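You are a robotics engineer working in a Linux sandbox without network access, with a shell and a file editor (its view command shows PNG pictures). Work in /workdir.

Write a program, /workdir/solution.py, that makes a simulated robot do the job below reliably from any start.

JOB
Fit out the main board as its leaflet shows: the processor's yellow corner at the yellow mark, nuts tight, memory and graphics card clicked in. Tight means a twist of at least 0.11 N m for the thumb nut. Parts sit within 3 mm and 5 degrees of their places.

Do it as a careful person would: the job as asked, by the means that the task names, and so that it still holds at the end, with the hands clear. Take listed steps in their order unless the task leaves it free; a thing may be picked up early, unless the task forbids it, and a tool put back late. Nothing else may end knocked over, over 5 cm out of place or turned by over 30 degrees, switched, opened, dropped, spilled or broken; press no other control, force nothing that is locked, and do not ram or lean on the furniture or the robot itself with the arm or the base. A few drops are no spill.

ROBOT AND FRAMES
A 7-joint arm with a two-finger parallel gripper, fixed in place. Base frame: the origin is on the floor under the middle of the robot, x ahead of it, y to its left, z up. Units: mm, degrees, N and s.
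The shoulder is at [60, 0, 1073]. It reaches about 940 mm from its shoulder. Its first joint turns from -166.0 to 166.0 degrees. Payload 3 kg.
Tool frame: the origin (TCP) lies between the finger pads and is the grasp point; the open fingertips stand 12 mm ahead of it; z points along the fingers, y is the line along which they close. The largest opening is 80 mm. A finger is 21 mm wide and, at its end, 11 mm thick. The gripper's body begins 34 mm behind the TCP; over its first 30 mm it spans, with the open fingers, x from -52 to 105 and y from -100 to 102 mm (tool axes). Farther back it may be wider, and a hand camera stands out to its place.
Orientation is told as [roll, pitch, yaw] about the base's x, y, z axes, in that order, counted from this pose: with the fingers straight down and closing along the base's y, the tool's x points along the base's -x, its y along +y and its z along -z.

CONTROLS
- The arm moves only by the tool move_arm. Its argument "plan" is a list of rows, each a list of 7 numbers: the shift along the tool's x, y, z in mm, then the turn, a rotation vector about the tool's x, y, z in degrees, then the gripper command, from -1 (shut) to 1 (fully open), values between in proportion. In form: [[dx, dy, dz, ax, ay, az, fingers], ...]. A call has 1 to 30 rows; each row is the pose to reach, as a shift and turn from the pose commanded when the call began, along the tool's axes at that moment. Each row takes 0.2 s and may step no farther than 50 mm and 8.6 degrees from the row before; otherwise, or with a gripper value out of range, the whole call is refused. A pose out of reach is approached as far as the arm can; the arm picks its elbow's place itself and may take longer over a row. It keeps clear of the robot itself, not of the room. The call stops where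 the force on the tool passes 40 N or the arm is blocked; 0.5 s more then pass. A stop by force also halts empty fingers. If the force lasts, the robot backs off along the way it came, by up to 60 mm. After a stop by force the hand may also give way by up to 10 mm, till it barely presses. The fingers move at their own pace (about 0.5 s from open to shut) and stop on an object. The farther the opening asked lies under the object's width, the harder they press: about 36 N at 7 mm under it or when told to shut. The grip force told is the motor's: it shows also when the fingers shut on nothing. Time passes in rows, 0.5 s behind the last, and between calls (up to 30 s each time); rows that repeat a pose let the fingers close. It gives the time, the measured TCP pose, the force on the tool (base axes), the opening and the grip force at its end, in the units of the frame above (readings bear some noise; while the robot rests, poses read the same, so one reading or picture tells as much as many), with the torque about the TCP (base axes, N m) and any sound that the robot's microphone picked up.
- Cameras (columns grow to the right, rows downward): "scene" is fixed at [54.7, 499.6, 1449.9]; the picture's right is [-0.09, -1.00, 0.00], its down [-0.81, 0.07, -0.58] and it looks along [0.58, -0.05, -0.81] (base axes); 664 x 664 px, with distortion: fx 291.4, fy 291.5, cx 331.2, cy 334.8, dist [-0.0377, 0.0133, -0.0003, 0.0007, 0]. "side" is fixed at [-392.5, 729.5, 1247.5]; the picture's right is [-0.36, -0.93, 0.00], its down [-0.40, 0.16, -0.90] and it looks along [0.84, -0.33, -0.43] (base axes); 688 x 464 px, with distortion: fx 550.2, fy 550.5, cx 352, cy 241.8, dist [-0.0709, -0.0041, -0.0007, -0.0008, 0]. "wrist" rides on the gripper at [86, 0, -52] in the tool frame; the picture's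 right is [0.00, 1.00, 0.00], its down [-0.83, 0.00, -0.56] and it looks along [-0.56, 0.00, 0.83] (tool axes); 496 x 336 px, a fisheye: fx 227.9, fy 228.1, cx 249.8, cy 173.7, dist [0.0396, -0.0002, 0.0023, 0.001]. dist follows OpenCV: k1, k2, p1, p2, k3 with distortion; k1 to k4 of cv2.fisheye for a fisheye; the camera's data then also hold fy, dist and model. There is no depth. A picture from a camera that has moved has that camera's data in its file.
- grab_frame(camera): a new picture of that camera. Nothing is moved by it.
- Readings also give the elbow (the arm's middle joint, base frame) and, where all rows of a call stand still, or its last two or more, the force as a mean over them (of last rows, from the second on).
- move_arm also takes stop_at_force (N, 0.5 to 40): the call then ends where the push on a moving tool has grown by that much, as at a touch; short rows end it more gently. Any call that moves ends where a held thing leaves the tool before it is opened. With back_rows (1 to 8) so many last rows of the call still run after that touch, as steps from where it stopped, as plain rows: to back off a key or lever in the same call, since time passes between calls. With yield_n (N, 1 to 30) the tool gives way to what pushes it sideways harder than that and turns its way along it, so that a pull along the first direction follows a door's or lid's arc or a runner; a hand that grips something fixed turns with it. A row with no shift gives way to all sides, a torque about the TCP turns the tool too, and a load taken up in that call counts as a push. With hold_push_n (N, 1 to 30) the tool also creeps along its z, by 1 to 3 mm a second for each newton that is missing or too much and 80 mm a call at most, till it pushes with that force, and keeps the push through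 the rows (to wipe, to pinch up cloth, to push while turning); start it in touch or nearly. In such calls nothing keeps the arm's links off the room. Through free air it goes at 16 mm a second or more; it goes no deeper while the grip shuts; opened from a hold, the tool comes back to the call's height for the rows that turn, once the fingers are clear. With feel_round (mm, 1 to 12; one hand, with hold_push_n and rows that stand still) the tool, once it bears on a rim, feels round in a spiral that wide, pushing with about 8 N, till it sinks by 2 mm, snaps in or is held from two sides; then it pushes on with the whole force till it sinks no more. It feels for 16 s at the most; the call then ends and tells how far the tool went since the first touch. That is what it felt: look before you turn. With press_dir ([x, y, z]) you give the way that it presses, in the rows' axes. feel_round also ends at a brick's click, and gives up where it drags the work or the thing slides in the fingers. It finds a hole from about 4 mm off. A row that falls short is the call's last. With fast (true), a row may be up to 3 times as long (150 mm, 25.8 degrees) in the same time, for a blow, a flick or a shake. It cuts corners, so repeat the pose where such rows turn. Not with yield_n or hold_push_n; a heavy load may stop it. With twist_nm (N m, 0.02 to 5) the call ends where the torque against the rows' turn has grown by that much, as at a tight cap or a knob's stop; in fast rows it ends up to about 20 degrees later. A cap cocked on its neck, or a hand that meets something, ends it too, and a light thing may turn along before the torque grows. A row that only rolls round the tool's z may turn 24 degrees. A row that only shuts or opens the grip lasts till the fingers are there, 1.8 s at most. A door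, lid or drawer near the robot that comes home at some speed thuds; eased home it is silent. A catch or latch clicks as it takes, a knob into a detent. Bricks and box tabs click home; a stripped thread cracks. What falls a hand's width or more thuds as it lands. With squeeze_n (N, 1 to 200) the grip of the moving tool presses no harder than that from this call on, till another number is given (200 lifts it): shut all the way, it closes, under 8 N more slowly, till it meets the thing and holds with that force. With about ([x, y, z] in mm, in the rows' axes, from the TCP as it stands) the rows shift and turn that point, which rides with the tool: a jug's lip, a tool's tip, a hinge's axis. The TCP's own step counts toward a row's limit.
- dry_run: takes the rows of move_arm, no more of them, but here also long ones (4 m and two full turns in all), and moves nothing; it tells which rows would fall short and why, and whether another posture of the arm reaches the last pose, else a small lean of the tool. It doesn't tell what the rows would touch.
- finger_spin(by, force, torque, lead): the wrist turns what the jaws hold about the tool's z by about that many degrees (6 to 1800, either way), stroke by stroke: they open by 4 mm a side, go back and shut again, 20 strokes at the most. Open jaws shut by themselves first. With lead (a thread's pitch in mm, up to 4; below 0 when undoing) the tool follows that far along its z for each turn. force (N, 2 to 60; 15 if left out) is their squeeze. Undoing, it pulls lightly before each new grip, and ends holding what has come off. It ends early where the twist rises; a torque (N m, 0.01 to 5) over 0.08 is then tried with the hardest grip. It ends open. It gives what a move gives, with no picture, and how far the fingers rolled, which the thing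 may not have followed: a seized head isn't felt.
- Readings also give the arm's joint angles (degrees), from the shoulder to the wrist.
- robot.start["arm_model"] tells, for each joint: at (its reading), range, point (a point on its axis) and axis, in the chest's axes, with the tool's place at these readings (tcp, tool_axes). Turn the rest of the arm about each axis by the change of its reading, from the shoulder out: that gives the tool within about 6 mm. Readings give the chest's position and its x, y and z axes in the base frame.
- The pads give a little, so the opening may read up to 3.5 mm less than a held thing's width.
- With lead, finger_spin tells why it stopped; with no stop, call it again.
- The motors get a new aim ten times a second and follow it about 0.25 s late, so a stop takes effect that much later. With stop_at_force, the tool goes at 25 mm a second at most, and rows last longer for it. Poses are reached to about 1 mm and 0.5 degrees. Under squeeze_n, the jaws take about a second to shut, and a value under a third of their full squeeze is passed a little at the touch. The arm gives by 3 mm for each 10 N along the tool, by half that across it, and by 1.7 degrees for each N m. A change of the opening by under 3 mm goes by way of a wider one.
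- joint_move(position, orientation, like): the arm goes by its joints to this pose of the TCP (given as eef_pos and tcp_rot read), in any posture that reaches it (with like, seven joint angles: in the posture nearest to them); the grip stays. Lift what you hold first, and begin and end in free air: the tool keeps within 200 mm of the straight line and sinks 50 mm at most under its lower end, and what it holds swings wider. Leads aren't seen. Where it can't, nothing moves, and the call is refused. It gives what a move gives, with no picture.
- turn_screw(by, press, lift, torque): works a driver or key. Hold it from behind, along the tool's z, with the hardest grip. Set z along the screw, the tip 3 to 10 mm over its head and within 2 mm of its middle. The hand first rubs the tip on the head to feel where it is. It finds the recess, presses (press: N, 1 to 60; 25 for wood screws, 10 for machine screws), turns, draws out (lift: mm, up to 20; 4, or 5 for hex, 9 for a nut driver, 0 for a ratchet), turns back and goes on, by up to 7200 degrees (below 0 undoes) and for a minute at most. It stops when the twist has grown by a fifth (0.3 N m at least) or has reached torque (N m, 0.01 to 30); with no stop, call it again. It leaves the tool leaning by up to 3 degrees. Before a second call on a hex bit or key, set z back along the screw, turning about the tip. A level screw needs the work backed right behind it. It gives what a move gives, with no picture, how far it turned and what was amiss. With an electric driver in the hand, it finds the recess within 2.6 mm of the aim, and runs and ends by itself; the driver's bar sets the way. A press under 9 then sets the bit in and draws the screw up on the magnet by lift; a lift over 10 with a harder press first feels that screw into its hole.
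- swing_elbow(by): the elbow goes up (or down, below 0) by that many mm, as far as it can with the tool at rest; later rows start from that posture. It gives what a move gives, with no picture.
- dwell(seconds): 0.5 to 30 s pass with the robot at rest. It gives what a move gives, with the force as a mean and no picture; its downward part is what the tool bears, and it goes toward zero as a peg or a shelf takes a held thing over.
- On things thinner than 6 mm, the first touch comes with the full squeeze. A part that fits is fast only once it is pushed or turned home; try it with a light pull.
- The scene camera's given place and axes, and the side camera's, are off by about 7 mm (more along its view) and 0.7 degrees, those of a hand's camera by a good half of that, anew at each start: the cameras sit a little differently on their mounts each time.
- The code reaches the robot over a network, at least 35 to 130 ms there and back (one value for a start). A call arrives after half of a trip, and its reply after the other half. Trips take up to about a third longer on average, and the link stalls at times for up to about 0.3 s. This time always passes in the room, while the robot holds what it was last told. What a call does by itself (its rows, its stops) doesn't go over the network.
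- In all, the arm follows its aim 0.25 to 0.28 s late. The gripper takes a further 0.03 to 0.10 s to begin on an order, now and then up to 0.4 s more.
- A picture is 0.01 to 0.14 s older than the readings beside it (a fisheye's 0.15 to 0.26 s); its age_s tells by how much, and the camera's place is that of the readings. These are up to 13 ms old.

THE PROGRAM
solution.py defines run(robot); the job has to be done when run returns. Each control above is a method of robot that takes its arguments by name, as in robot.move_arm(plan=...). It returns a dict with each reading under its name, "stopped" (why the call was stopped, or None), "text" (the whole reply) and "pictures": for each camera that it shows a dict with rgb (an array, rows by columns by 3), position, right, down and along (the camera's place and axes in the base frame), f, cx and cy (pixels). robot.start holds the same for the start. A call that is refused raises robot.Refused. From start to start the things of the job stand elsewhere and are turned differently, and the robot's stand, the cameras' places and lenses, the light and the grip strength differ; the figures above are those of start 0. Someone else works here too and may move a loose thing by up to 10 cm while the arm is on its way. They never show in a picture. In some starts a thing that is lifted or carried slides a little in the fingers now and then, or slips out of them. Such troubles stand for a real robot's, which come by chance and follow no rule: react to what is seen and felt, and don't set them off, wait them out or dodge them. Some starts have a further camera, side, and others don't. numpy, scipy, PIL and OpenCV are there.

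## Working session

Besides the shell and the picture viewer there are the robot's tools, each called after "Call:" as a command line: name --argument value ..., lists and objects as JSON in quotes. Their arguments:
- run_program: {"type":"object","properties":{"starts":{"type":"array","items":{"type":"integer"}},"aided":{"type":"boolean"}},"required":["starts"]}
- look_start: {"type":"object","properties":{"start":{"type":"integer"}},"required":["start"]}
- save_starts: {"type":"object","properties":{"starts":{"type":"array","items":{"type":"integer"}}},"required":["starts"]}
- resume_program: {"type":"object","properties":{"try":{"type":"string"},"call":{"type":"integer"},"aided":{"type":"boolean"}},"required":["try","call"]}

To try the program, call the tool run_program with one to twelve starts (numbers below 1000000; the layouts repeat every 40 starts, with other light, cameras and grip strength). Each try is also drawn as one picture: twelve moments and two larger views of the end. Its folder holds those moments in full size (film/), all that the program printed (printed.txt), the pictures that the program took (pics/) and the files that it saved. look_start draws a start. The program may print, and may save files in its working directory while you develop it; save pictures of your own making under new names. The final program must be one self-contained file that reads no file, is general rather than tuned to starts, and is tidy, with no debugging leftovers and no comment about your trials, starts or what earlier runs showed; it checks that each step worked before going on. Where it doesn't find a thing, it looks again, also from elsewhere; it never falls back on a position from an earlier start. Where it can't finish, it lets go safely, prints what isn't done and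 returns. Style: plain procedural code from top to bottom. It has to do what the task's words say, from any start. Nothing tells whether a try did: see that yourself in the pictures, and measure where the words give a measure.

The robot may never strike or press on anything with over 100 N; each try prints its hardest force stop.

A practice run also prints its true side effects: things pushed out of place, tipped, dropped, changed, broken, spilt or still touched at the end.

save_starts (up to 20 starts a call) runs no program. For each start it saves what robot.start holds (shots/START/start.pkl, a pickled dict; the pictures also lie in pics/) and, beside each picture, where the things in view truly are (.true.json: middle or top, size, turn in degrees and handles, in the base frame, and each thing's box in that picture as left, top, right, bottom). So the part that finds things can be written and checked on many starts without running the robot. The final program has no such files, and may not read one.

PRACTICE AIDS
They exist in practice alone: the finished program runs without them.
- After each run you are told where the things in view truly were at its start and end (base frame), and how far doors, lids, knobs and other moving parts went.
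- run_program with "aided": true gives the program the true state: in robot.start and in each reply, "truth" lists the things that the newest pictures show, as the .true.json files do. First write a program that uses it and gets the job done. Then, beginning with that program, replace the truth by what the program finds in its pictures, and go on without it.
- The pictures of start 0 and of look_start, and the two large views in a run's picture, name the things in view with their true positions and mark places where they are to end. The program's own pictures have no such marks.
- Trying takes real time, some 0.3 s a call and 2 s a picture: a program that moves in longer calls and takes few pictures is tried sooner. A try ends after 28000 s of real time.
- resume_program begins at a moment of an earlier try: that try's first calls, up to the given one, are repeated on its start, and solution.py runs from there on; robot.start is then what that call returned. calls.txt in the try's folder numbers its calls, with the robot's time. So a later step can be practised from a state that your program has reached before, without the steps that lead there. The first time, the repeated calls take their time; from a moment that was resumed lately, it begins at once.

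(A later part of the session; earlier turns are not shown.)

```bash
cd /workdir && grep -v '^  #' runs/016_start33/log.txt | cut -c1-230 | head -120
```

```text
calibrated (562.80 262.13 767.60 | yaw 1.08 tilt 0.00) [ 80.03  -1.42 -43.  ]
holder (353.68 513.30 749.00 | yaw -46.26 tilt 0.00) 0.53
survey 
   thumb nut (233.93 433.06 762.03 | yaw 179.99 tilt 179.98) 0.95 
   memory stick (316.55 544.60 769.41 | yaw -46.22 tilt 0.01) 0.94 
   thumb nut (256.71 460.63 762.01 | yaw 180.00 tilt 180.00) 0.91 
   water block (384.50 478.37 766.80 | yaw -46.33 tilt 0.39) 0.89 
   processor (305.58 384.51 757.53 | yaw -46.51 tilt 0.22) 0.85 
   thumb nut (178.85 573.74 753.00 | yaw 180.00 tilt 179.98) 0.84 
   memory stick (282.47 581.46 769.25 | yaw -46.10 tilt 0.04) 0.84 
   graphics card (438.96 595.09 803.94 | yaw -46.55 tilt 0.18) 0.80 
   thumb nut (196.89 464.06 762.01 | yaw -180.00 tilt 179.99) 0.73 
   graphics card (450.48 829.40 796.65 | yaw 40.69 tilt 0.97) 0.58 
   graphics card (109.06 616.06 795.91 | yaw -44.48 tilt 0.02) 0.55 
   graphics card (393.50 780.11 795.73 | yaw -133.59 tilt 0.10) 0.48 
   graphics card (647.92 358.85 795.89 | yaw 45.28 tilt 0.09) 0.48 
   graphics card (500.38 375.26 796.04 | yaw 1.25 tilt 0.16) 0.46
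===== processor real 102
see processor (308.50 385.66 761.37 | yaw -46.27 tilt 0.29) [0.87]
grasp processor 1 (0.00 0.00 10.50 | 127.28 -127.28 -0.00)
see processor (308.32 385.87 760.48 | yaw -46.59 tilt 0.36) [0.81]
shut t 120.7 F [0.27, -0.19, 0.3] M [-0.02, 0.05, -0.02] w 38.7 41.5 |  
held (-0.14 0.12 -0.14 | 0.33 -0.32 -0.31) 0.77
held (1.74 0.29 -2.42 | 0.08 -4.82 -0.08) 0.75
board (-0.47 -0.01 -0.02 | 0.00 0.00 0.00) 0.79
held (0.00 0.09 -0.01 | 0.11 0.09 -0.09) 0.51
board (0.64 0.19 0.03 | 0.00 0.00 -0.06) 0.69
aim (-0.86 -0.68 6.00 | -0.11 -0.01 0.13)
held (-0.03 0.05 0.03 | 0.02 0.05 -0.02) 0.5
board (-0.16 0.00 0.02 | 0.00 0.00 0.09) 0.72
aim (-0.45 0.13 5.55 | -0.16 -0.12 0.08)
held (0.00 -0.01 0.02 | 0.00 0.05 -0.02) 0.5
board (-0.05 -0.10 0.03 | 0.00 0.00 -0.04) 0.72
aim (-0.37 0.15 5.39 | -0.01 -0.23 0.15)
held (-0.00 0.01 0.02 | 0.03 0.06 -0.04) 0.51
board (0.09 -0.01 0.03 | 0.00 0.00 -0.01) 0.72
aim (-0.30 0.15 5.24 | -0.06 0.05 0.28)
down (-0.09 -0.23 4.34 | 0.13 -0.05 0.38) t 164.8 F [-3.8, 0.2, 1.4] M [0.03, 0.01, 0.03] w 38.7 41.6 | stopped in row 4: the force on the tool changed by as much as was asked; the commanded pose now lies 
lean (-0.03 -0.03 4.34 | 0.14 0.24 0.16) t 166.6 F [-9.76, -1.16, 3.59] M [0.07, 0.09, 0.11] w 38.7 41.7 |  
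held (-0.01 0.00 0.01 | -0.01 0.06 -0.01) 0.51
board (0.06 0.22 0.02 | 0.00 0.00 -0.06) 0.68
aim (-0.34 -0.55 5.21 | -0.03 -0.04 0.25)
held (0.01 -0.03 0.01 | 0.02 0.06 -0.04) 0.51
board (0.08 0.00 0.02 | 0.00 0.00 0.01) 0.68
aim (-0.30 0.01 5.29 | -0.19 0.04 0.08)
down (-0.40 0.02 4.98 | -0.09 0.04 0.08) t 189.6 F [-1.1, -0.9, 1.0] M [0.01, -0.03, 0.0] w 38.7 41.2 | stopped in row 3: the force on the tool changed by as much as was asked; the commanded pose now lies 
lean (-0.18 -0.17 4.18 | 0.01 -0.16 0.19) t 191.5 F [-1.73, -1.06, 3.17] M [0.04, -0.01, -0.01] w 38.7 40.9 |  
feel (-0.58 -0.65 2.87 | 0.21 0.04 1.28) t 208.5 F [0.96, -0.42, 6.43] M [0.06, 0.01, -0.09] w 38.7 40.8 |  {'the tool went since the first touch': '[-0.3, -0.5, -1.2]'}
held (-0.17 -0.30 0.90 | 0.11 0.39 -0.20) 0.59
board (-0.19 -0.48 0.02 | 0.00 0.00 0.10) 0.7
aim (-0.29 -0.45 4.26 | -0.47 0.05 -0.02)
held (-0.65 -0.14 0.88 | -0.05 1.33 0.02) 0.78
board (0.36 0.19 0.01 | 0.00 0.00 0.03) 0.71
aim (-0.20 -0.00 4.66 | -1.40 -0.09 -0.05)
down (-0.40 0.35 0.74 | -0.50 -0.10 0.05) t 225.9 F [0.9, -1.1, 0.7] M [0.01, -0.01, 0.0] w 38.7 40.7 | stopped in row 6: the force on the tool changed by as much as was asked; the commanded pose now lies 
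board (0.19 0.02 -0.02 | 0.00 0.00 -0.10) 0.8
RESULT processor (-0.05 0.28 0.15 | 0.03 -0.15 -0.20) 0.78
===== water block real 181
see water block (385.30 478.80 767.07 | yaw -46.34 tilt 0.09) [0.83]
grasp water block 1 (0.00 0.00 9.00 | 127.28 -127.28 -0.00)
see water block (385.28 478.94 767.07 | yaw -46.30 tilt 0.13) [0.86]
shut t 254.0 F [-0.04, 0.0, 0.06] M [0.0, 0.01, -0.01] w 49.4 41.0 |  
held (0.59 -0.61 -0.12 | 0.09 0.26 -0.11) 0.76
held (-0.05 -0.02 0.03 | -0.01 -0.05 0.02) 0.81
board (-0.20 0.27 0.02 | 0.00 0.00 -0.03) 0.81
held (-0.03 -0.00 0.02 | -0.01 0.05 -0.02) 0.8
board (-0.09 -0.29 0.02 | 0.00 0.00 0.09) 0.7
aim (0.83 -0.10 15.35 | -0.00 0.15 -0.29)
held (-0.00 0.01 0.01 | 0.01 0.00 -0.01) 0.79
board (-0.22 0.61 -0.03 | 0.00 0.00 0.05) 0.64
aim (-0.36 0.32 14.97 | -0.00 0.14 -0.33)
held (0.10 0.03 4.02 | 0.10 -0.23 -0.23) 0.7
board (0.17 -0.48 0.03 | 0.00 0.00 -0.10) 0.67
aim (-0.01 0.86 11.02 | 0.32 -0.37 0.19)
held (-0.05 -0.04 0.09 | -0.02 0.03 0.02) 0.83
board (0.20 -0.08 0.01 | 0.00 0.00 -0.01) 0.69
aim (0.00 0.60 14.52 | -0.00 0.16 -0.01)
down (-0.42 -0.69 0.22 | -0.00 0.16 -0.01) t 306.6 F [0.0, -0.3, -1.3] M [-0.03, -0.03, 0.02] w 49.4 40.9 | stopped in row 15: the force on the tool changed by as much as was asked; the commanded pose now lie 
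board (-0.07 -0.14 0.00 | 0.00 0.00 -0.00) 0.54
RESULT water block (-0.11 -0.62 0.15 | 0.03 0.07 0.02) 0.9
===== thumb nut real 222
see thumb nut (234.30 433.37 761.94 | yaw 0.00 tilt 0.03) [0.42, 0.68]
grasp thumb nut 0 (0.00 0.00 18.00 | 127.28 -127.28 -0.00)
see thumb nut (234.62 433.70 761.96 | yaw 0.01 tilt 0.06) [0.69, 0.66]
shut t 346.1 F [-0.33, -0.33, -0.02] M [0.04, -0.01, -0.01] w 14.2 41.3 |  
held (0.53 -0.88 -0.65 | 0.11 0.16 -0.00) 0.97
held (-0.02 -0.08 0.04 | -0.06 -0.19 -0.00) 0.99
board (-0.70 -0.01 0.00 | 0.00 0.00 0.05) 0.82
held (0.05 0.07 -0.02 | -0.05 0.02 -0.00) 0.85
board (0.07 0.32 0.01 | 0.00 0.00 0.09) 0.8
aim (-0.13 -0.28 13.08 | 0.07 0.12 0.12)
down (-0.17 -0.71 4.58 | 0.07 0.12 0.12) t 364.1 F [0.3, -0.1, 0.3] M [-0.03, 0.02, -0.01] w 14.2 41.4 | stopped in row 9: the force on the tool changed by as much as was asked; the commanded pose now lies 
spin (-0.37 1.64 3.39 | -1.17 0.10 -170.57) t 424.2 F [0.04, 0.0, -0.2] M [0.0, 0.0, 0.0] w 23.7 0.0 |  {'fingers rolled': '1070.0', 'strokes': '7'}
spin (-0.80 0.74 2.78 | -1.17 -0.04 -171.47) t 492.1 F [-0.01, 0.0, 0.07] M [0.01, 0.0, 0.0] w 24.9 0.1 |  {'fingers rolled': '1080.0', 'strokes': '7'}
spin (-0.97 -0.52 2.69 | -0.32 0.51 -89.98) t 529.1 F [-0.09, 0.04, 0.17] M [-0.01, 0.03, 0.01] w 24.2 0.1 | the twist at the wrist rose to the torque asked for {'fingers rolled': '272.0', 'strokes': '4'}
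board (-0.26 -0.02 0.04 | 0.00 0.00 -0.17) 0.81
RESULT thumb nut (0.39 -0.18 -0.26 | 0.04 -0.03 0.00) 0.87
===== thumb nut real 331
see thumb nut (203.48 461.81 761.95 | yaw 0.00 tilt 0.01) [0.19, 0.63]
grasp thumb nut 0 (0.00 0.00 18.00 | 127.28 -127.28 -0.00)
see thumb nut (203.50 462.10 761.92 | yaw 0.01 tilt 0.03) [0.69, 0.66]
shut t 565.9 F [-0.06, 0.08, 0.25] M [0.03, 0.01, 0.02] w 14.3 41.0 |  
held (0.15 0.65 -0.65 | -0.06 -0.17 -0.00) 0.96
held (0.56 0.10 -0.44 | -0.02 0.19 -0.00) 0.86
board (0.69 -1.05 -0.01 | 0.00 0.00 0.01) 0.89
held (0.10 -0.01 0.09 | -0.02 0.01 -0.00) 0.87
board (-0.01 0.14 -0.01 | 0.00 0.00 0.05) 0.84
aim (-0.50 -0.18 14.29 | -0.21 0.00 -0.18)
held (-0.06 -0.12 0.00 | 0.04 -0.01 0.00) 0.88
board (0.04 -0.18 -0.03 | 0.00 0.00 -0.06) 0.83
aim (0.10 0.22 13.52 | 0.00 -0.04 0.08)
down (-0.09 -0.32 5.02 | 0.00 0.06 0.08) t 592.6 F [-0.5, 0.3, -0.2] M [-0.03, 0.01, -0.01] w 14.3 40.4 | stopped in row 8: the force on the tool changed by as much as was asked; the commanded pose now lies 
spin (-0.62 0.01 4.22 | -0.29 -0.78 -170.12) t 652.2 F [-0.43, 0.33, 0.17] M [-0.03, 0.03, 0.03] w 24.7 0.1 |  {'fingers rolled': '1070.0', 'strokes': '7'}
spin (-0.71 0.29 2.73 | -1.58 0.31 -170.41) t 721.4 F [0.2, -0.16, -0.02] M [-0.01, 0.03, 0.01] w 24.7 0.2 |  {'fingers rolled': '1080.0', 'strokes': '7'}
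spin (-0.41 -0.90 2.92 | -0.96 0.06 -170.62) t 787.6 F [-0.09, -0.11, -0.04] M [-0.01, 0.02, -0.02] w 23.7 0.1 |  {'fingers rolled': '900.0', 'strokes': '6'}
spin (0.23 0.21 3.82 | -1.14 0.35 -170.91) t 851.9 F [-0.23, -0.03, 0.29] M [0.03, 0.01, 0.0] w 24.8 0.1 |  {'fingers rolled': '900.0', 'strokes': '6'}
board (-0.30 0.60 -0.00 | 0.00 0.00 0.09) 0.72
RESULT thumb nut (0.05 -0.64 -0.61 | -0.12 -0.02 0.00) 0.88
===== thumb nut real 486
see thumb nut (257.29 458.75 761.97 | yaw 0.00 tilt 0.01) [0.44, 0.71]
```

```bash
cd /workdir && wc -l src/*.py dev/*.py && cat build.sh
```

```text
   60 src/10_geometry.py
  301 src/20_vision.py
  133 src/30_models.py
   62 src/35_room.py
  159 src/40_motion.py
  163 src/50_find.py
  224 src/60_handle.py
   69 dev/ba.py
   49 dev/base.py
   28 dev/cal.py
   63 dev/env.py
   15 dev/geo.py
   10 dev/layouts.py
   24 dev/lib.py
   15 dev/mont.py
   14 dev/startcrop.py
    6 dev/t_all.py
   44 dev/t_blk.py
   27 dev/t_cpu.py
   12 dev/t_cpu2.py
   29 dev/t_nut.py
   20 dev/t_views.py
   55 dev/tail_common.py
 1582 total
#!/bin/bash
# build.sh [tail files...]
cd /workdir; cat src/*.py "$@" > solution.py; python3 -m py_compile solution.py
```

```bash
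cd /workdir && cat src/10_geometry.py src/20_vision.py
```

```text
import cv2
import numpy as np
from scipy.spatial.transform import Rotation

UP = np.array([0.0, 0.0, 1.0])
DOWNWARD = np.diag([-1.0, 1.0, -1.0, 1.0])  # the tool with tcp_rot = [0, 0, 0]


# ---------------------------------------------------------------- frames (4 x 4 matrices, mm and degrees)

def frame(at=(0, 0, 0), turn=(0, 0, 0)):
    """A frame from a place and a rotation vector."""
    result = np.eye(4)
    result[:3, :3] = Rotation.from_rotvec(np.array(turn, float), degrees=True).as_matrix()
    result[:3, 3] = at
    return result


def shift(x=0.0, y=0.0, z=0.0):
    return frame((x, y, z))


def spin(x=0.0, y=0.0, z=0.0):
    return frame(turn=(x, y, z))


def inverse(pose):
    return np.linalg.inv(pose)


def carry(pose, points):
    """Points given in a frame, told in the frame's parent."""
    return np.asarray(points, float) @ pose[:3, :3].T + pose[:3, 3]


def turn_of(pose):
    return Rotation.from_matrix(pose[:3, :3]).as_rotvec(degrees=True)


def yaw_of(pose):
    return np.degrees(np.arctan2(-pose[0, 1], pose[1, 1]))


def tilt_of(pose):
    return np.degrees(np.arccos(np.clip(pose[2, 2], -1, 1)))


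def wrap(angle):
    return (angle + 180.0) % 360.0 - 180.0


def unit(vectors):
    vectors = np.asarray(vectors, float)
    return vectors / np.maximum(np.linalg.norm(vectors, axis=-1, keepdims=True), 1e-9)


def gap(first, second):
    """Distance and angle between two frames."""
    step = inverse(first) @ second
    return np.linalg.norm(step[:3, 3]), np.linalg.norm(turn_of(step))


# ---------------------------------------------------------------- pictures

GAMMA = 2.2


def make_view(picture, tool=None, width=80.0):
    """A picture with its lens and its frame; a wrist picture also keeps the tool's frame and the opening."""
    told = np.eye(4)
    told[:3, :3] = Rotation.from_matrix(np.array([picture[k] for k in ("right", "down", "along")]).T).as_matrix()
    told[:3, 3] = picture["position"]
    image = cv2.GaussianBlur(np.asarray(picture["rgb"], np.float32) ** GAMMA, (0, 0), 0.5) ** (1 / GAMMA)
    return {"image": image, "told": told, "tool": tool, "width": width,
            "focus": np.array([picture["f"], picture.get("fy", picture["f"])]),
            "middle": np.array([picture["cx"], picture["cy"]]),
            "dist": np.array(picture.get("dist", np.zeros(5)), float), "fisheye": picture.get("model") == "fisheye"}


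def camera_of(view):
    return view["told"] if view["tool"] is None else view["tool"] @ state["mount"]


def to_pixels(view, local):
    """Pixels of points given in the camera's frame."""
    k = view["dist"]
    if view["fisheye"]:
        radius = np.maximum(np.hypot(local[..., 0], local[..., 1]), 1e-9)
        angle = np.arctan2(radius, local[..., 2])
        a2 = angle ** 2
        flat = local[..., :2] * (angle * (1 + a2 * (k[0] + a2 * (k[1] + a2 * (k[2] + a2 * k[3])))) / radius)[..., None]
    else:
        x, y = np.moveaxis(local[..., :2] / np.maximum(local[..., 2:], 1e-3), -1, 0)
        r2 = np.minimum(x * x + y * y, 4.0)
        gain = 1 + r2 * (k[0] + r2 * (k[1] + r2 * k[4]))
        flat = np.stack([x * gain + 2 * k[2] * x * y + k[3] * (r2 + 2 * x * x),
                         y * gain + 2 * k[3] * x * y + k[2] * (r2 + 2 * y * y)], -1)
    return flat * view["focus"] + view["middle"]


def project(view, points):
    return to_pixels(view, carry(inverse(camera_of(view)), points))


def colours_at(view, pixels):
    flat = pixels.reshape(-1, 2).astype(np.float32)
    padded = np.resize(flat, (len(flat) // 1000 + 1, 1000, 2))
    colours = cv2.remap(view["image"], padded, None, cv2.INTER_LINEAR, borderMode=cv2.BORDER_REPLICATE)
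    return colours.reshape(-1, 3)[:len(flat)].reshape(*pixels.shape[:-1], 3)


def hidden_by(eye, points, boxes):
    """Which points lie behind one of the boxes (low and high corners), seen from the eye."""
    rays = points - eye
    rays = np.where(np.abs(rays) < 1e-9, 1e-9, rays)
    hidden = np.zeros(points.shape[:-1], bool)
    for low, high in boxes:
        near, far = (np.array(low) - eye) / rays, (np.array(high) - eye) / rays
        enter, leave = np.minimum(near, far).max(-1), np.maximum(near, far).min(-1)
        hidden |= (enter < leave) & (enter < 1) & (leave > 0)
    return hidden


def finger_boxes(width, margin=0.0):
    """The fingers in the tool frame, at this opening."""
    boxes = []
    for inner, outer, top, tip in ((0, 12, -11, 12), (4, 20, -22, -8), (10, 27, -36, -18)):
        for side in (-1, 1):
            low, high = sorted((side * (width / 2 + inner), side * (width / 2 + outer)))
            boxes.append((np.array([-10.5, low, top]) - margin, np.array([10.5, high, tip]) + margin))
    return boxes


def in_sight(view, points):
    """Which points fall inside the picture and are not behind the hand."""
    camera = camera_of(view)
    local = carry(inverse(camera), points)
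    pixels = to_pixels(view, local)
    size = np.array(view["image"].shape[1::-1])
    seen = (local[..., 2] > 5) & (pixels > 3).all(-1) & (pixels < size - 4).all(-1)
    if view["tool"] is not None:
        to_tool = inverse(view["tool"])
        seen &= np.linalg.norm(pixels - view["middle"], axis=-1) < 0.49 * size[0]
        boxes = finger_boxes(view["width"], 1.5) + [((-26, -102, -105), (26, 102, -32))]
        seen &= ~hidden_by(carry(to_tool, camera[:3, 3]), carry(to_tool, points), boxes)
    return seen


# ---------------------------------------------------------------- outlines, and fitting them to pictures
# An outline is a table with a row for each edge point: its place, the edge's direction, the direction
# into the face, the face's normal, and the mix of red, green and blue that is higher inside than outside.

def edge(start, end, normal, mix, step=2.0, margin=0.8):
    """A straight edge with its face on the left, seen against the normal."""
    start, end = np.array(start, float), np.array(end, float)
    length = np.linalg.norm(end - start)
    along = (end - start) / length
    count = max(1, round((length - 2 * margin) / step))
    places = start + np.outer(margin + (np.arange(count) + 0.5) / count * (length - 2 * margin), along)
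    return np.c_[places, np.tile(np.r_[along, np.cross(normal, along), normal, mix], (count, 1))]


def polygon(corners, z, mix, step=2.0):
    """A level face; the corners run counterclockwise."""
    return np.vstack([edge((*a, z), (*b, z), UP, mix, step) for a, b in zip(corners, [*corners[1:], corners[0]])])


def rectangle(x0, x1, y0, y1, z, mix, step=2.0):
    return polygon([(x0, y0), (x1, y0), (x1, y1), (x0, y1)], z, mix, step)


def disc(x, y, z, radius, mix, count=12):
    angle = np.arange(count) * 2 * np.pi / count
    out = np.c_[np.cos(angle), np.sin(angle), np.zeros(count)]
    return np.c_[out * radius + (x, y, z), np.cross(UP, out), -out, np.tile(np.r_[UP, mix], (count, 1))]


def box_contour(eye, low, high, mix, step=3.0):
    """The edges that bound a box as the eye sees it."""
    low, high = np.array(low, float), np.array(high, float)
    middle, half, axes = (low + high) / 2, (high - low) / 2, np.eye(3)
    rows = []
    for normal in (*axes, *-axes):
        for side in (*axes, *-axes):
            if normal @ side == 0 and (eye - middle) @ normal > half @ abs(normal) \
                    and (eye - middle) @ side <= half @ abs(side):
                along = np.cross(normal, side)
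                part = edge(middle + half * (normal + side - along), middle + half * (normal + side + along),
                            normal, mix, step)
                sight = unit(eye - part[:, :3])
                part[:, 6:9], part[:, 9:12] = unit(np.cross(sight, along)), sight
                rows.append(part)
    return np.vstack(rows)


def drum_contour(eye, radius, bottom, top, mix, count=16):
    """The edges that bound an upright cylinder as the eye sees it."""
    rims = [disc(0, 0, z, radius, mix, count) for z in (bottom, top)]
    facing = ((rims[0][:, :2] - eye[:2]) * rims[0][:, 6:8]).sum(1) > 0
    rows = [rims[0][facing != (eye[2] < bottom)], rims[1][facing != (eye[2] > top)]]
    if not facing.any():
        rows = [rims[int(eye[2] > top)]]
    else:
        swing = np.degrees(np.arccos(min(radius / np.hypot(*eye[:2]), 1)))
        for side in (-1, 1):
            out = carry(spin(z=side * swing), unit(eye * (1, 1, 0)))
            rows.append(edge(radius * out + bottom * UP, radius * out + top * UP, np.cross(out, UP), mix))
            rows[-1][:, 6:9] = -out
    rows = np.vstack(rows)
    rows[:, 9:12] = unit(eye - rows[:, :3])
    inward = unit(np.cross(rows[:, 9:12], rows[:, 3:6]))
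    rows[:, 6:9] = inward * np.sign((inward * ((bottom + top) / 2 * UP - rows[:, :3])).sum(1, keepdims=True))
    return rows


def behind_drum(eye, points, radius, bottom, top):
    """Which points have an upright cylinder on their line of sight, before or behind them."""
    line = points[:, None] + np.linspace(-40, 40, 161)[:, None] * unit(eye - points)[:, None]
    return ((np.hypot(line[..., 0], line[..., 1]) < radius) & (line[..., 2] > bottom) & (line[..., 2] < top)).any(1)


def placed(pose, outline):
    """An outline moved by a frame."""
    turned = (outline[:, 3:12].reshape(-1, 3, 3) @ pose[:3, :3].T).reshape(-1, 9)
    return np.c_[carry(pose, outline[:, :3]), turned, outline[:, 12:]]


def half_light(view, pixels, along, across):
    """Edge pixels moved across their edges to where the light is half the one side's and half the other's."""
    for _ in range(2):
        line = pixels[:, None] + np.linspace(-2.2, 2.2, 9)[:, None] * across[:, None]
        light = sum(colours_at(view, line + k * along[:, None]) ** GAMMA for k in (-0.7, 0.7))
        light -= light[:, :1]
        blend = np.clip((light * light[:, -1:]).sum(2) / ((light[:, -1:] ** 2).sum(2) + 1), 0, 1)
        pixels = pixels + np.clip(2.2 - 0.55 * (blend.sum(1, keepdims=True) - 0.5), -0.8, 0.8) * across
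    return pixels


def match_edges(view, outline, pose, reach):
    """For each edge point in sight: the nearest fitting edge in the picture, within reach pixels."""
    eye = carry(inverse(pose), camera_of(view)[:3, 3])
    rows = outline(eye) if callable(outline) else outline
    rows = rows[(unit(eye - rows[:, :3]) * rows[:, 9:12]).sum(1) > 0.12]
    rows = rows[in_sight(view, carry(pose, rows[:, :3]))]
    pixels, ahead, inside = (project(view, carry(pose, rows[:, :3] + d))
                             for d in (0, 0.2 * rows[:, 3:6], 0.2 * rows[:, 6:9]))
    along = unit(ahead - pixels)
    across = along[:, ::-1] * (1, -1)
    across *= np.sign((across * (inside - pixels)).sum(1, keepdims=True))
    steps = np.arange(-reach - 1, reach + 1.01, 0.5)
    line = pixels[:, None] + steps[:, None] * across[:, None]
    colours = sum(colours_at(view, line + k * along[:, None]) for k in (-0.7, 0.7)) / 2
    level = (colours * rows[:, None, 12:15]).sum(2)
    rise = level[:, 3:] - level[:, :-3]
    steps = (steps[3:] + steps[:-3]) / 2
    left, peak, right = rise[:, :-2], rise[:, 1:-1], rise[:, 2:]
    merit = np.where((peak >= left) & (peak > right), peak, 0) * np.exp(-0.5 * (steps[1:-1] / reach) ** 2)
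    best = np.arange(len(rows)), merit.argmax(1)
    left, peak, right = left[best], peak[best], right[best]
    offset = steps[1:-1][best[1]] + 0.25 * (right - left) / np.maximum(2 * peak - left - right, 1e-3)
    weight = np.clip((peak / (colours.mean((1, 2)) + 30) - 0.025) / 0.08, 0, 1) * (merit[best] > 0)
    goal = half_light(view, pixels + np.clip(offset, -reach, reach)[:, None] * across, along, across)
    return {"rows": rows, "across": across, "goal": goal, "weight": weight}


def misses(views, matches, pose, mount):
    """How many pixels each edge point lies off its match."""
    return np.concatenate([
        ((to_pixels(view, carry(inverse(view["tool"] @ mount) @ pose, match["rows"][:, :3])) - match["goal"])
         * match["across"]).sum(1) for view, match in zip(views, matches)])


def fit(outline, guess, views, slack, reaches=(6, 4, 3, 2, 2), mount_slack=(0,) * 6, axes=np.eye(4)):
    """Moves the outline from the guess till it lies on the wrist pictures' edges.

    slack tells how far the guess may be off along and about the axes; mount_slack does so for the camera's
    mount, which is then corrected too. Returns the pose and the share of the edge points that were found.
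    """
    pivot = frame(guess[:3, 3], turn_of(axes))
    spread = np.array([*slack, *mount_slack], float)
    free = np.flatnonzero(spread)
    values, mount = np.zeros(12), state["mount"]

    def frames(v):
        return pivot @ frame(v[:3], v[3:6]) @ inverse(pivot) @ guess, mount @ frame(v[6:9], v[9:])

    for reach in reaches:
        matches = [match_edges(view, outline, frames(values)[0], reach) for view in views]
        weight = np.concatenate([match["weight"] for match in matches])
        if len(weight) < 6:
            return guess, 0.0
        miss = misses(views, matches, *frames(values))
        slope = np.array([misses(views, matches, *frames(values + 0.01 * np.eye(12)[i])) - miss
                          for i in free]).T / 0.01
        step, prior = np.zeros(len(free)), 1 / spread[free] ** 2
        for scale in reach * np.array([0.6, 0.4, 0.25, 0.2, 0.2]):
            trust = weight / (1 + ((miss + slope @ step) / scale) ** 2) ** 2
            step = -np.linalg.solve(slope.T @ (slope * trust[:, None]) + np.diag(prior),
                                    slope.T @ (trust * miss) + prior * values[free])
        values[free] += step
        pose, state["mount"] = frames(values)
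    return pose, float(np.mean(weight * np.exp(-0.5 * ((miss + slope @ step) / 0.7) ** 2)))


def search(outline, poses, view, probe, keep=5):
    """The poses at which the outline best parts inside from outside, probe mm either way of its edges."""
    eye = carry(inverse(poses[len(poses) // 2]), camera_of(view)[:3, 3])
    rows = outline(eye) if callable(outline) else outline
    rows = rows[np.linspace(0, len(rows) - 1, min(len(rows), 110)).astype(int)]
    probes = np.stack([rows[:, :3] + probe * rows[:, 6:9], rows[:, :3] - probe * rows[:, 6:9]]).reshape(-1, 3)
    probes = np.c_[probes, np.ones(len(probes))].astype(np.float32)
    to_camera = (inverse(camera_of(view)) @ poses)[:, :3].astype(np.float32)
    merits = []
    for chunk in np.array_split(to_camera, len(poses) // 2000 + 1):
        colours = colours_at(view, to_pixels(view, probes @ chunk.transpose(0, 2, 1)))
        inside, outside = colours[:, :len(rows)], colours[:, len(rows):]
        contrast = ((inside - outside) * rows[:, 12:15]).sum(2) / ((inside + outside).mean(2) / 2 + 30)
        merits.append(np.clip(contrast / 0.2, -0.5, 1).mean(1))
    chosen = []
    for index in np.argsort(-np.concatenate(merits))[:300]:
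        if len(chosen) < keep and all(np.greater(gap(poses[index], other), (2.5 * probe, 12)).any() for other in chosen):
            chosen.append(poses[index])
    return chosen


def level_poses(middle, span, step, yaws, base=np.eye(4)):
    """Frames on a level grid round a place, at each of the yaws."""
    offsets = np.arange(-span, span + 0.01, step)
    places = np.array([(middle[0] + x, middle[1] + y, middle[2]) for x in offsets for y in offsets])
    poses = np.tile(np.array([spin(z=yaw) @ base for yaw in yaws]), (len(places), 1, 1))
    poses[:, :3, 3] += np.repeat(places, len(yaws), axis=0)
    return poses


def best_fit(outline, guesses, views, slack, **options):
    return max((fit(outline, guess, views, slack, **options) for guess in guesses), key=lambda found: found[1])


def plan_picture(view, middle, span, step):
    """The level plane round a place as the view shows it: the grid's points and their colours, black if unseen."""
    offsets = np.arange(-span, span + 0.01, step)
    points = np.stack([*np.meshgrid(offsets, offsets, indexing="ij"), np.zeros((len(offsets),) * 2)], -1) + middle
    return points, colours_at(view, project(view, points)) * in_sight(view, points)[..., None]


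def tint(colours, mix):
    """How strongly the colours hold a mix, whatever their brightness."""
    return colours @ np.array(mix, np.float32) / (colours.mean(-1) + 15)


def patches(view, middle, span, mix, least, size, count=3):
    """Middles of the patches, about size mm wide, whose tint passes the least; the fullest first."""
    step = max(size / 24, span / 250)
    points, colours = plan_picture(view, middle, span, step)
    mask = (tint(colours, mix) > least).astype(np.float32)
    fill = cv2.GaussianBlur(mask, (0, 0), size / step / 3, borderType=cv2.BORDER_CONSTANT)
    found = []
    while len(found) < count and fill.max() > 0.15:
        found.append(points[np.unravel_index(fill.argmax(), fill.shape)])
        fill[np.linalg.norm(points - found[-1], axis=-1) < size] = 0
    return found
```

```bash
cd /workdir && cat src/30_models.py src/35_room.py
```

```text
# ---------------------------------------------------------------- the things' shapes (mm)

BRIGHT, DARK = (0.4, 0.3, 0.3), (-0.4, -0.3, -0.3)
NOT_GREEN, GREEN = (1, 0, 0), (-0.7, 1, -0.3)
YELLOW, RED, BLUE, PINK = (0.6, 0.4, -1), (1, -0.7, -0.3), (-1, 0.3, 0.7), (0.9, -1.5, 0.6)
GOLD, SILVER = (0.35, 0.2, -1), (-0.2, 0.4, 0.8)

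TABLE_Z = 740.0


def block_of(x, y, half_x, half_y, bottom, top):
    """A box as its low and high corners."""
    return np.array([x - half_x, y - half_y, bottom], float), np.array([x + half_x, y + half_y, top], float)


# Main board: origin in the middle of its green face, x toward the port block, y toward the graphics slot.
BOARD_Z = TABLE_Z + 27.4
STUDS = [(-39, -63), (39, 15), (39, -63), (-39, 15)]
SLOTS_X = (-69, 69)


def board_outline():
    guide = np.vstack([edge((23.55, 12, 5.9), (23.55, 23.55, 5.9), UP, NOT_GREEN),
                       edge((23.55, 23.55, 5.9), (12, 23.55, 5.9), UP, NOT_GREEN),
                       edge((20.3, 20.3, 5.9), (20.3, 12, 5.9), UP, BRIGHT),
                       edge((12, 20.3, 5.9), (20.3, 20.3, 5.9), UP, BRIGHT)])
    return np.vstack([
        polygon([(-35.1, -49.5), (-25.3, -58.9), (-25.3, -49.5)], 0.2, YELLOW),
        disc(0, 36, 3.9, 9.6, NOT_GREEN, 24),
        rectangle(-36.9, 60.9, 61.4, 70.5, 10.45, NOT_GREEN, 4),
        rectangle(-50, 50, -89.35, -86.75, 10.8, BRIGHT, 8),
        *[placed(shift(0, -24) @ spin(z=yaw), guide) for yaw in (0, 90, 180, 270)],
        *[disc(x, -80.9, 5.45, 2.5, BRIGHT, 6) for x in range(-27, 28, 9)],
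        *[disc(x, y, 10.75, 5.3, NOT_GREEN) for x, y in STUDS],
        *[disc(x, y, 1.75, 2.3, YELLOW, 6) for x in (-96, 96) for y in (-96, 96)],
        *[rectangle(x - 4.3, x + 4.3, -96.85, -87.95, 13.1, RED) for x in SLOTS_X],
        *[rectangle(x - 4.3, x + 4.3, 39.9, 48.85, 13.1, NOT_GREEN) for x in SLOTS_X]])


BOARD = board_outline()
BOARD_BOXES = [block_of(0, 0, 112.5, 112.5, -27, -0.5), block_of(95.5, -29, 8.5, 59, 0, 19.5),
               block_of(-94.5, -42.5, 5.5, 26.5, 0, 12), block_of(0, -92.5, 50, 5.5, 0, 10),
               block_of(10, 91, 60, 5.5, 0, 11.7), block_of(12, 66, 48, 4, 0, 9.5),
               *[block_of(x, -24, 4, 72, 0, 8) for x in SLOTS_X]]

# Parts holder: origin in the middle of its pink face, y away from the robot.
HOLDER_Z = TABLE_Z + 9
HOLDER = np.vstack([placed(spin(z=yaw), edge((15 - half, -other, 0), (half - 15, -other, 0), UP, PINK, 6))
                    for yaw, half, other in ((0, 122.4, 160), (90, 160, 122.4), (180, 122.4, 160), (270, 160, 122.4))])
PEDESTAL = (59.3, -120.3)
HOLDER_BOXES = [block_of(0, 0, 122.5, 160, -9, 0), block_of(*PEDESTAL, 15, 15, 0, 9), block_of(45, 0, 20, 20, 0, 6),
                *[block_of(x, -128, 2, 2, 0, 8) for x in (7, -30, -67, -104)],
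                *[block_of(x, y, 10, 10, 0, 15) for x in (-98.5, -49) for y in (-52, 42)],
                *[block_of(x, y, 10, 4, 0, 25) for x in (-52, 50) for y in (94, 141)]]


# The parts have their origins in their middles, and their axes as they lie on the board.

def processor_outline(eye):
    return np.vstack([polygon([(-18.2, -18.2), (-3.3, -18.2), (-18.2, -3.3)], 2.6, YELLOW, 1.5),
                      rectangle(-19.3, 19.3, -19.3, 19.3, 2.0, SILVER, 3)])


def cooler_outline(eye):
    arm = np.vstack([disc(55.2, 0, -6.55, 2.65, DARK, 8), np.roll(disc(55.2, 0, -6.55, 7.45, SILVER, 14), 3, 0)[:7],
                     edge((38, -7.45, -6.55), (55, -7.45, -6.55), UP, SILVER, 3),
                     edge((55, 7.45, -6.55), (38, 7.45, -6.55), UP, SILVER, 3)])
    arms = np.vstack([placed(spin(z=yaw), arm) for yaw in (45, 135, 225, 315)])
    side = np.vstack([edge((22.05, -16, 9.5), (22.05, 16, 9.5), UP, BLUE, 4), disc(17.5, 17.5, 9.9, 1.7, NOT_GREEN, 6)])
    return np.vstack([arms[~hidden_by(eye, arms[:, :3], [block_of(0, 0, 25, 25, -6, 9)])],
                      *[placed(spin(z=yaw), side) for yaw in (0, 90, 180, 270)],
                      *[disc(x, 0, 12.3, 8.15, NOT_GREEN, 20) for x in (-10.5, 10.5)],
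                      *[disc(x, 0, 12.3, 2.65, DARK, 8) for x in (-10.5, 10.5)]])


def nut_outline(eye):
    head, neck = drum_contour(eye, 7.9, 1.1, 13, GOLD, 24), drum_contour(eye, 5.05, -12.8, 1.1, GOLD)
    return np.vstack([head[~behind_drum(eye, head[:, :3], 5.5, -13, -1)],
                      neck[~behind_drum(eye, neck[:, :3], 8.5, 0.5, 13)]])


def memory_outline(eye):
    corners = [(3.25, -42, 20.5), (3.25, 61.2, 20.5), (-3.25, 61.2, 20.5), (-3.25, -42, 20.5)]
    return np.vstack([box_contour(eye, (-3.2, -61.2, 15.5), (3.2, -42.2, 20.5), RED, 2),
                      *[edge(a, b, UP, SILVER, step) for a, b, step in zip(corners, corners[1:], (4, 1.5, 4))]])


def card_outline(eye):
    stripes = [polygon([(x, -27), (x + 5.3, -27), (x + 24.7, 33.9), (x + 19.4, 33.9)], 0, BLUE, 6)
               for x in (-70.15, -60.1, -50.05)]
    plate = np.vstack([*stripes, rectangle(-82.8, 80.7, -41, 46.9, 0, BRIGHT, 8)])
    corners = [(84, 18.7, 47), (-86.2, 18.7, 47), (-86.2, -18.2, 47), (84, -18.2, 47)]
    return np.vstack([placed(shift(y=-18.5) @ spin(x=90), plate),
                      *[edge(a, b, UP, DARK, 4) for a, b in zip(corners, corners[1:])]])


# For each part: its outline and boxes; the coloured spot that gives it away (place, mix, least tint, size);
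# the ways it rests (turn, height of its middle, step between the yaws tried); how far a resting pose may be off;
# and the width that the fingers hold.
PARTS = {
    "processor": {
        "outline": processor_outline, "boxes": [block_of(0, 0, 20, 20, -2, 2)],
        "spot": ((-13.2, -13.2, 2.6), GOLD, 0.1, 10), "rests": [(spin(), 7, 6)],
        "slack": (5, 5, 5, 1, 1, 5), "width": 40},
    "water block": {
        "outline": cooler_outline,
        "boxes": [block_of(0, 0, 25, 25, -12, 10),
                  *[block_of(x * k, y * k, 7, 7, -9, -7) for x in (-1, 1) for y in (-1, 1) for k in (30, 39)]],
        "spot": ((0, 0, 10), BLUE, 0.12, 44), "rests": [(spin(), 16, 6)],
        "slack": (6, 6, 6, 6, 6, 6), "width": 50},
    "thumb nut": {
        "outline": nut_outline, "boxes": [block_of(0, 0, 7, 7, 1, 13), block_of(0, 0, 4.5, 4.5, -13, 1)],
        "spot": ((0, 0, 3), GOLD, 0.12, 20),
        "rests": [(spin(), 13, 360), (spin(x=180), 13, 360), (spin(x=90), 8, 20)],
        "slack": (4, 4, 0.5, 0.5, 0.5, 10), "width": 15},
    "memory stick": {
        "outline": memory_outline, "boxes": [block_of(0, 0, 3.3, 66.5, -20.5, 20.5)],
        "spot": ((0, -51.7, 20), PINK, 0.62, 14), "rests": [(spin(), 20.5, 2)],
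        "slack": (4, 4, 1.5, 0.3, 0.3, 4), "width": 7},
    "graphics card": {
        "outline": card_outline, "boxes": [block_of(0, 0, 86, 18.5, -56, 47), block_of(85, 0, 1, 18.5, 47, 56)],
        "spot": ((-47, -18.5, 4), BLUE, 0.12, 34), "rests": [(spin(), 56, 4)],
        "slack": (8, 8, 2, 2, 1, 5), "width": 37},
}

# The leaflet's steps: each part and its place on the board.
STEPS = [("processor", shift(0, -24, 5.4)),
         ("water block", shift(0, -24, 19.4)),
         *[("thumb nut", shift(x, y, 25.9)) for x, y in STUDS],
         *[("memory stick", shift(x, -24, 23.5)) for x in SLOTS_X],
         ("graphics card", shift(12, 80.5, 58.5))]


# ---------------------------------------------------------------- keeping clear of things

def box_points(boxes, step):
    """Points that fill the boxes."""
    grids = [np.meshgrid(*[np.linspace(a, b, int(np.ceil((b - a) / step)) + 1) for a, b in zip(low, high)])
             for low, high in boxes]
    return np.vstack([np.stack(grid, -1).reshape(-1, 3) for grid in grids])


HAND_BOXES = [block_of(0, 0, 26, 102, -46, -34), block_of(0, 0, 32, 102, -110, -46), block_of(0, 0, 50, 50, -220, -110),
              block_of(70, 0, 44, 15, -90, -42), block_of(-41, 0, 11, 15, -90, -44)]
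HAND_POINTS = box_points(HAND_BOXES, 14)


def hand_points(opening):
    """Points of the hand, and of what it holds, in the tool frame."""
    points = [HAND_POINTS, box_points(finger_boxes(opening), 6)]
    if state["held"]:
        points.append(carry(state["held"]["pose"], box_points(PARTS[state["held"]["kind"]]["boxes"], 10)))
    return np.vstack(points)


def fitted_things():
    return [(state["board"] @ place, PARTS[kind]["boxes"]) for kind, place in state["fitted"]]


def obstacles(but=None):
    """The known things as frames with their boxes."""
    things = [(np.eye(4), [block_of(0, 0, 2000, 2000, TABLE_Z - 200, TABLE_Z)])]
    things += [(state[name], boxes) for name, boxes in (("board", BOARD_BOXES), ("holder", HOLDER_BOXES)) if name in state]
    things += [(part["pose"], PARTS[part["kind"]]["boxes"]) for part in state["loose"] if part is not but]
    return things + fitted_things()


def clearance(points, things):
    """The least distance from the points to the things, up to 30 mm."""
    least = 30.0
    for pose, boxes in things:
        local = carry(inverse(pose), points)
        low, high = np.min([box[0] for box in boxes], 0) - least, np.max([box[1] for box in boxes], 0) + least
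        local = local[((local > low) & (local < high)).all(1)]
        for low, high in boxes if len(local) else ():
            beyond = np.maximum(low - local, local - high)
            least = min(least, (np.linalg.norm(np.maximum(beyond, 0), axis=1) + np.minimum(beyond.max(1), 0)).min())
    return least


def room_along(poses, opening, things):
    points = hand_points(opening)
    return clearance(np.vstack([carry(pose, points) for pose in poses]), things)


def lowest_point(pose, boxes):
    return carry(pose, box_points(boxes, 1000))[:, 2].min()


def ground_under(place):
    """The height of the holder's or the table's face at a place."""
    local = carry(inverse(state["holder"]), place)
    return HOLDER_Z if abs(local[0]) < 122.5 and abs(local[1]) < 160 else TABLE_Z
```

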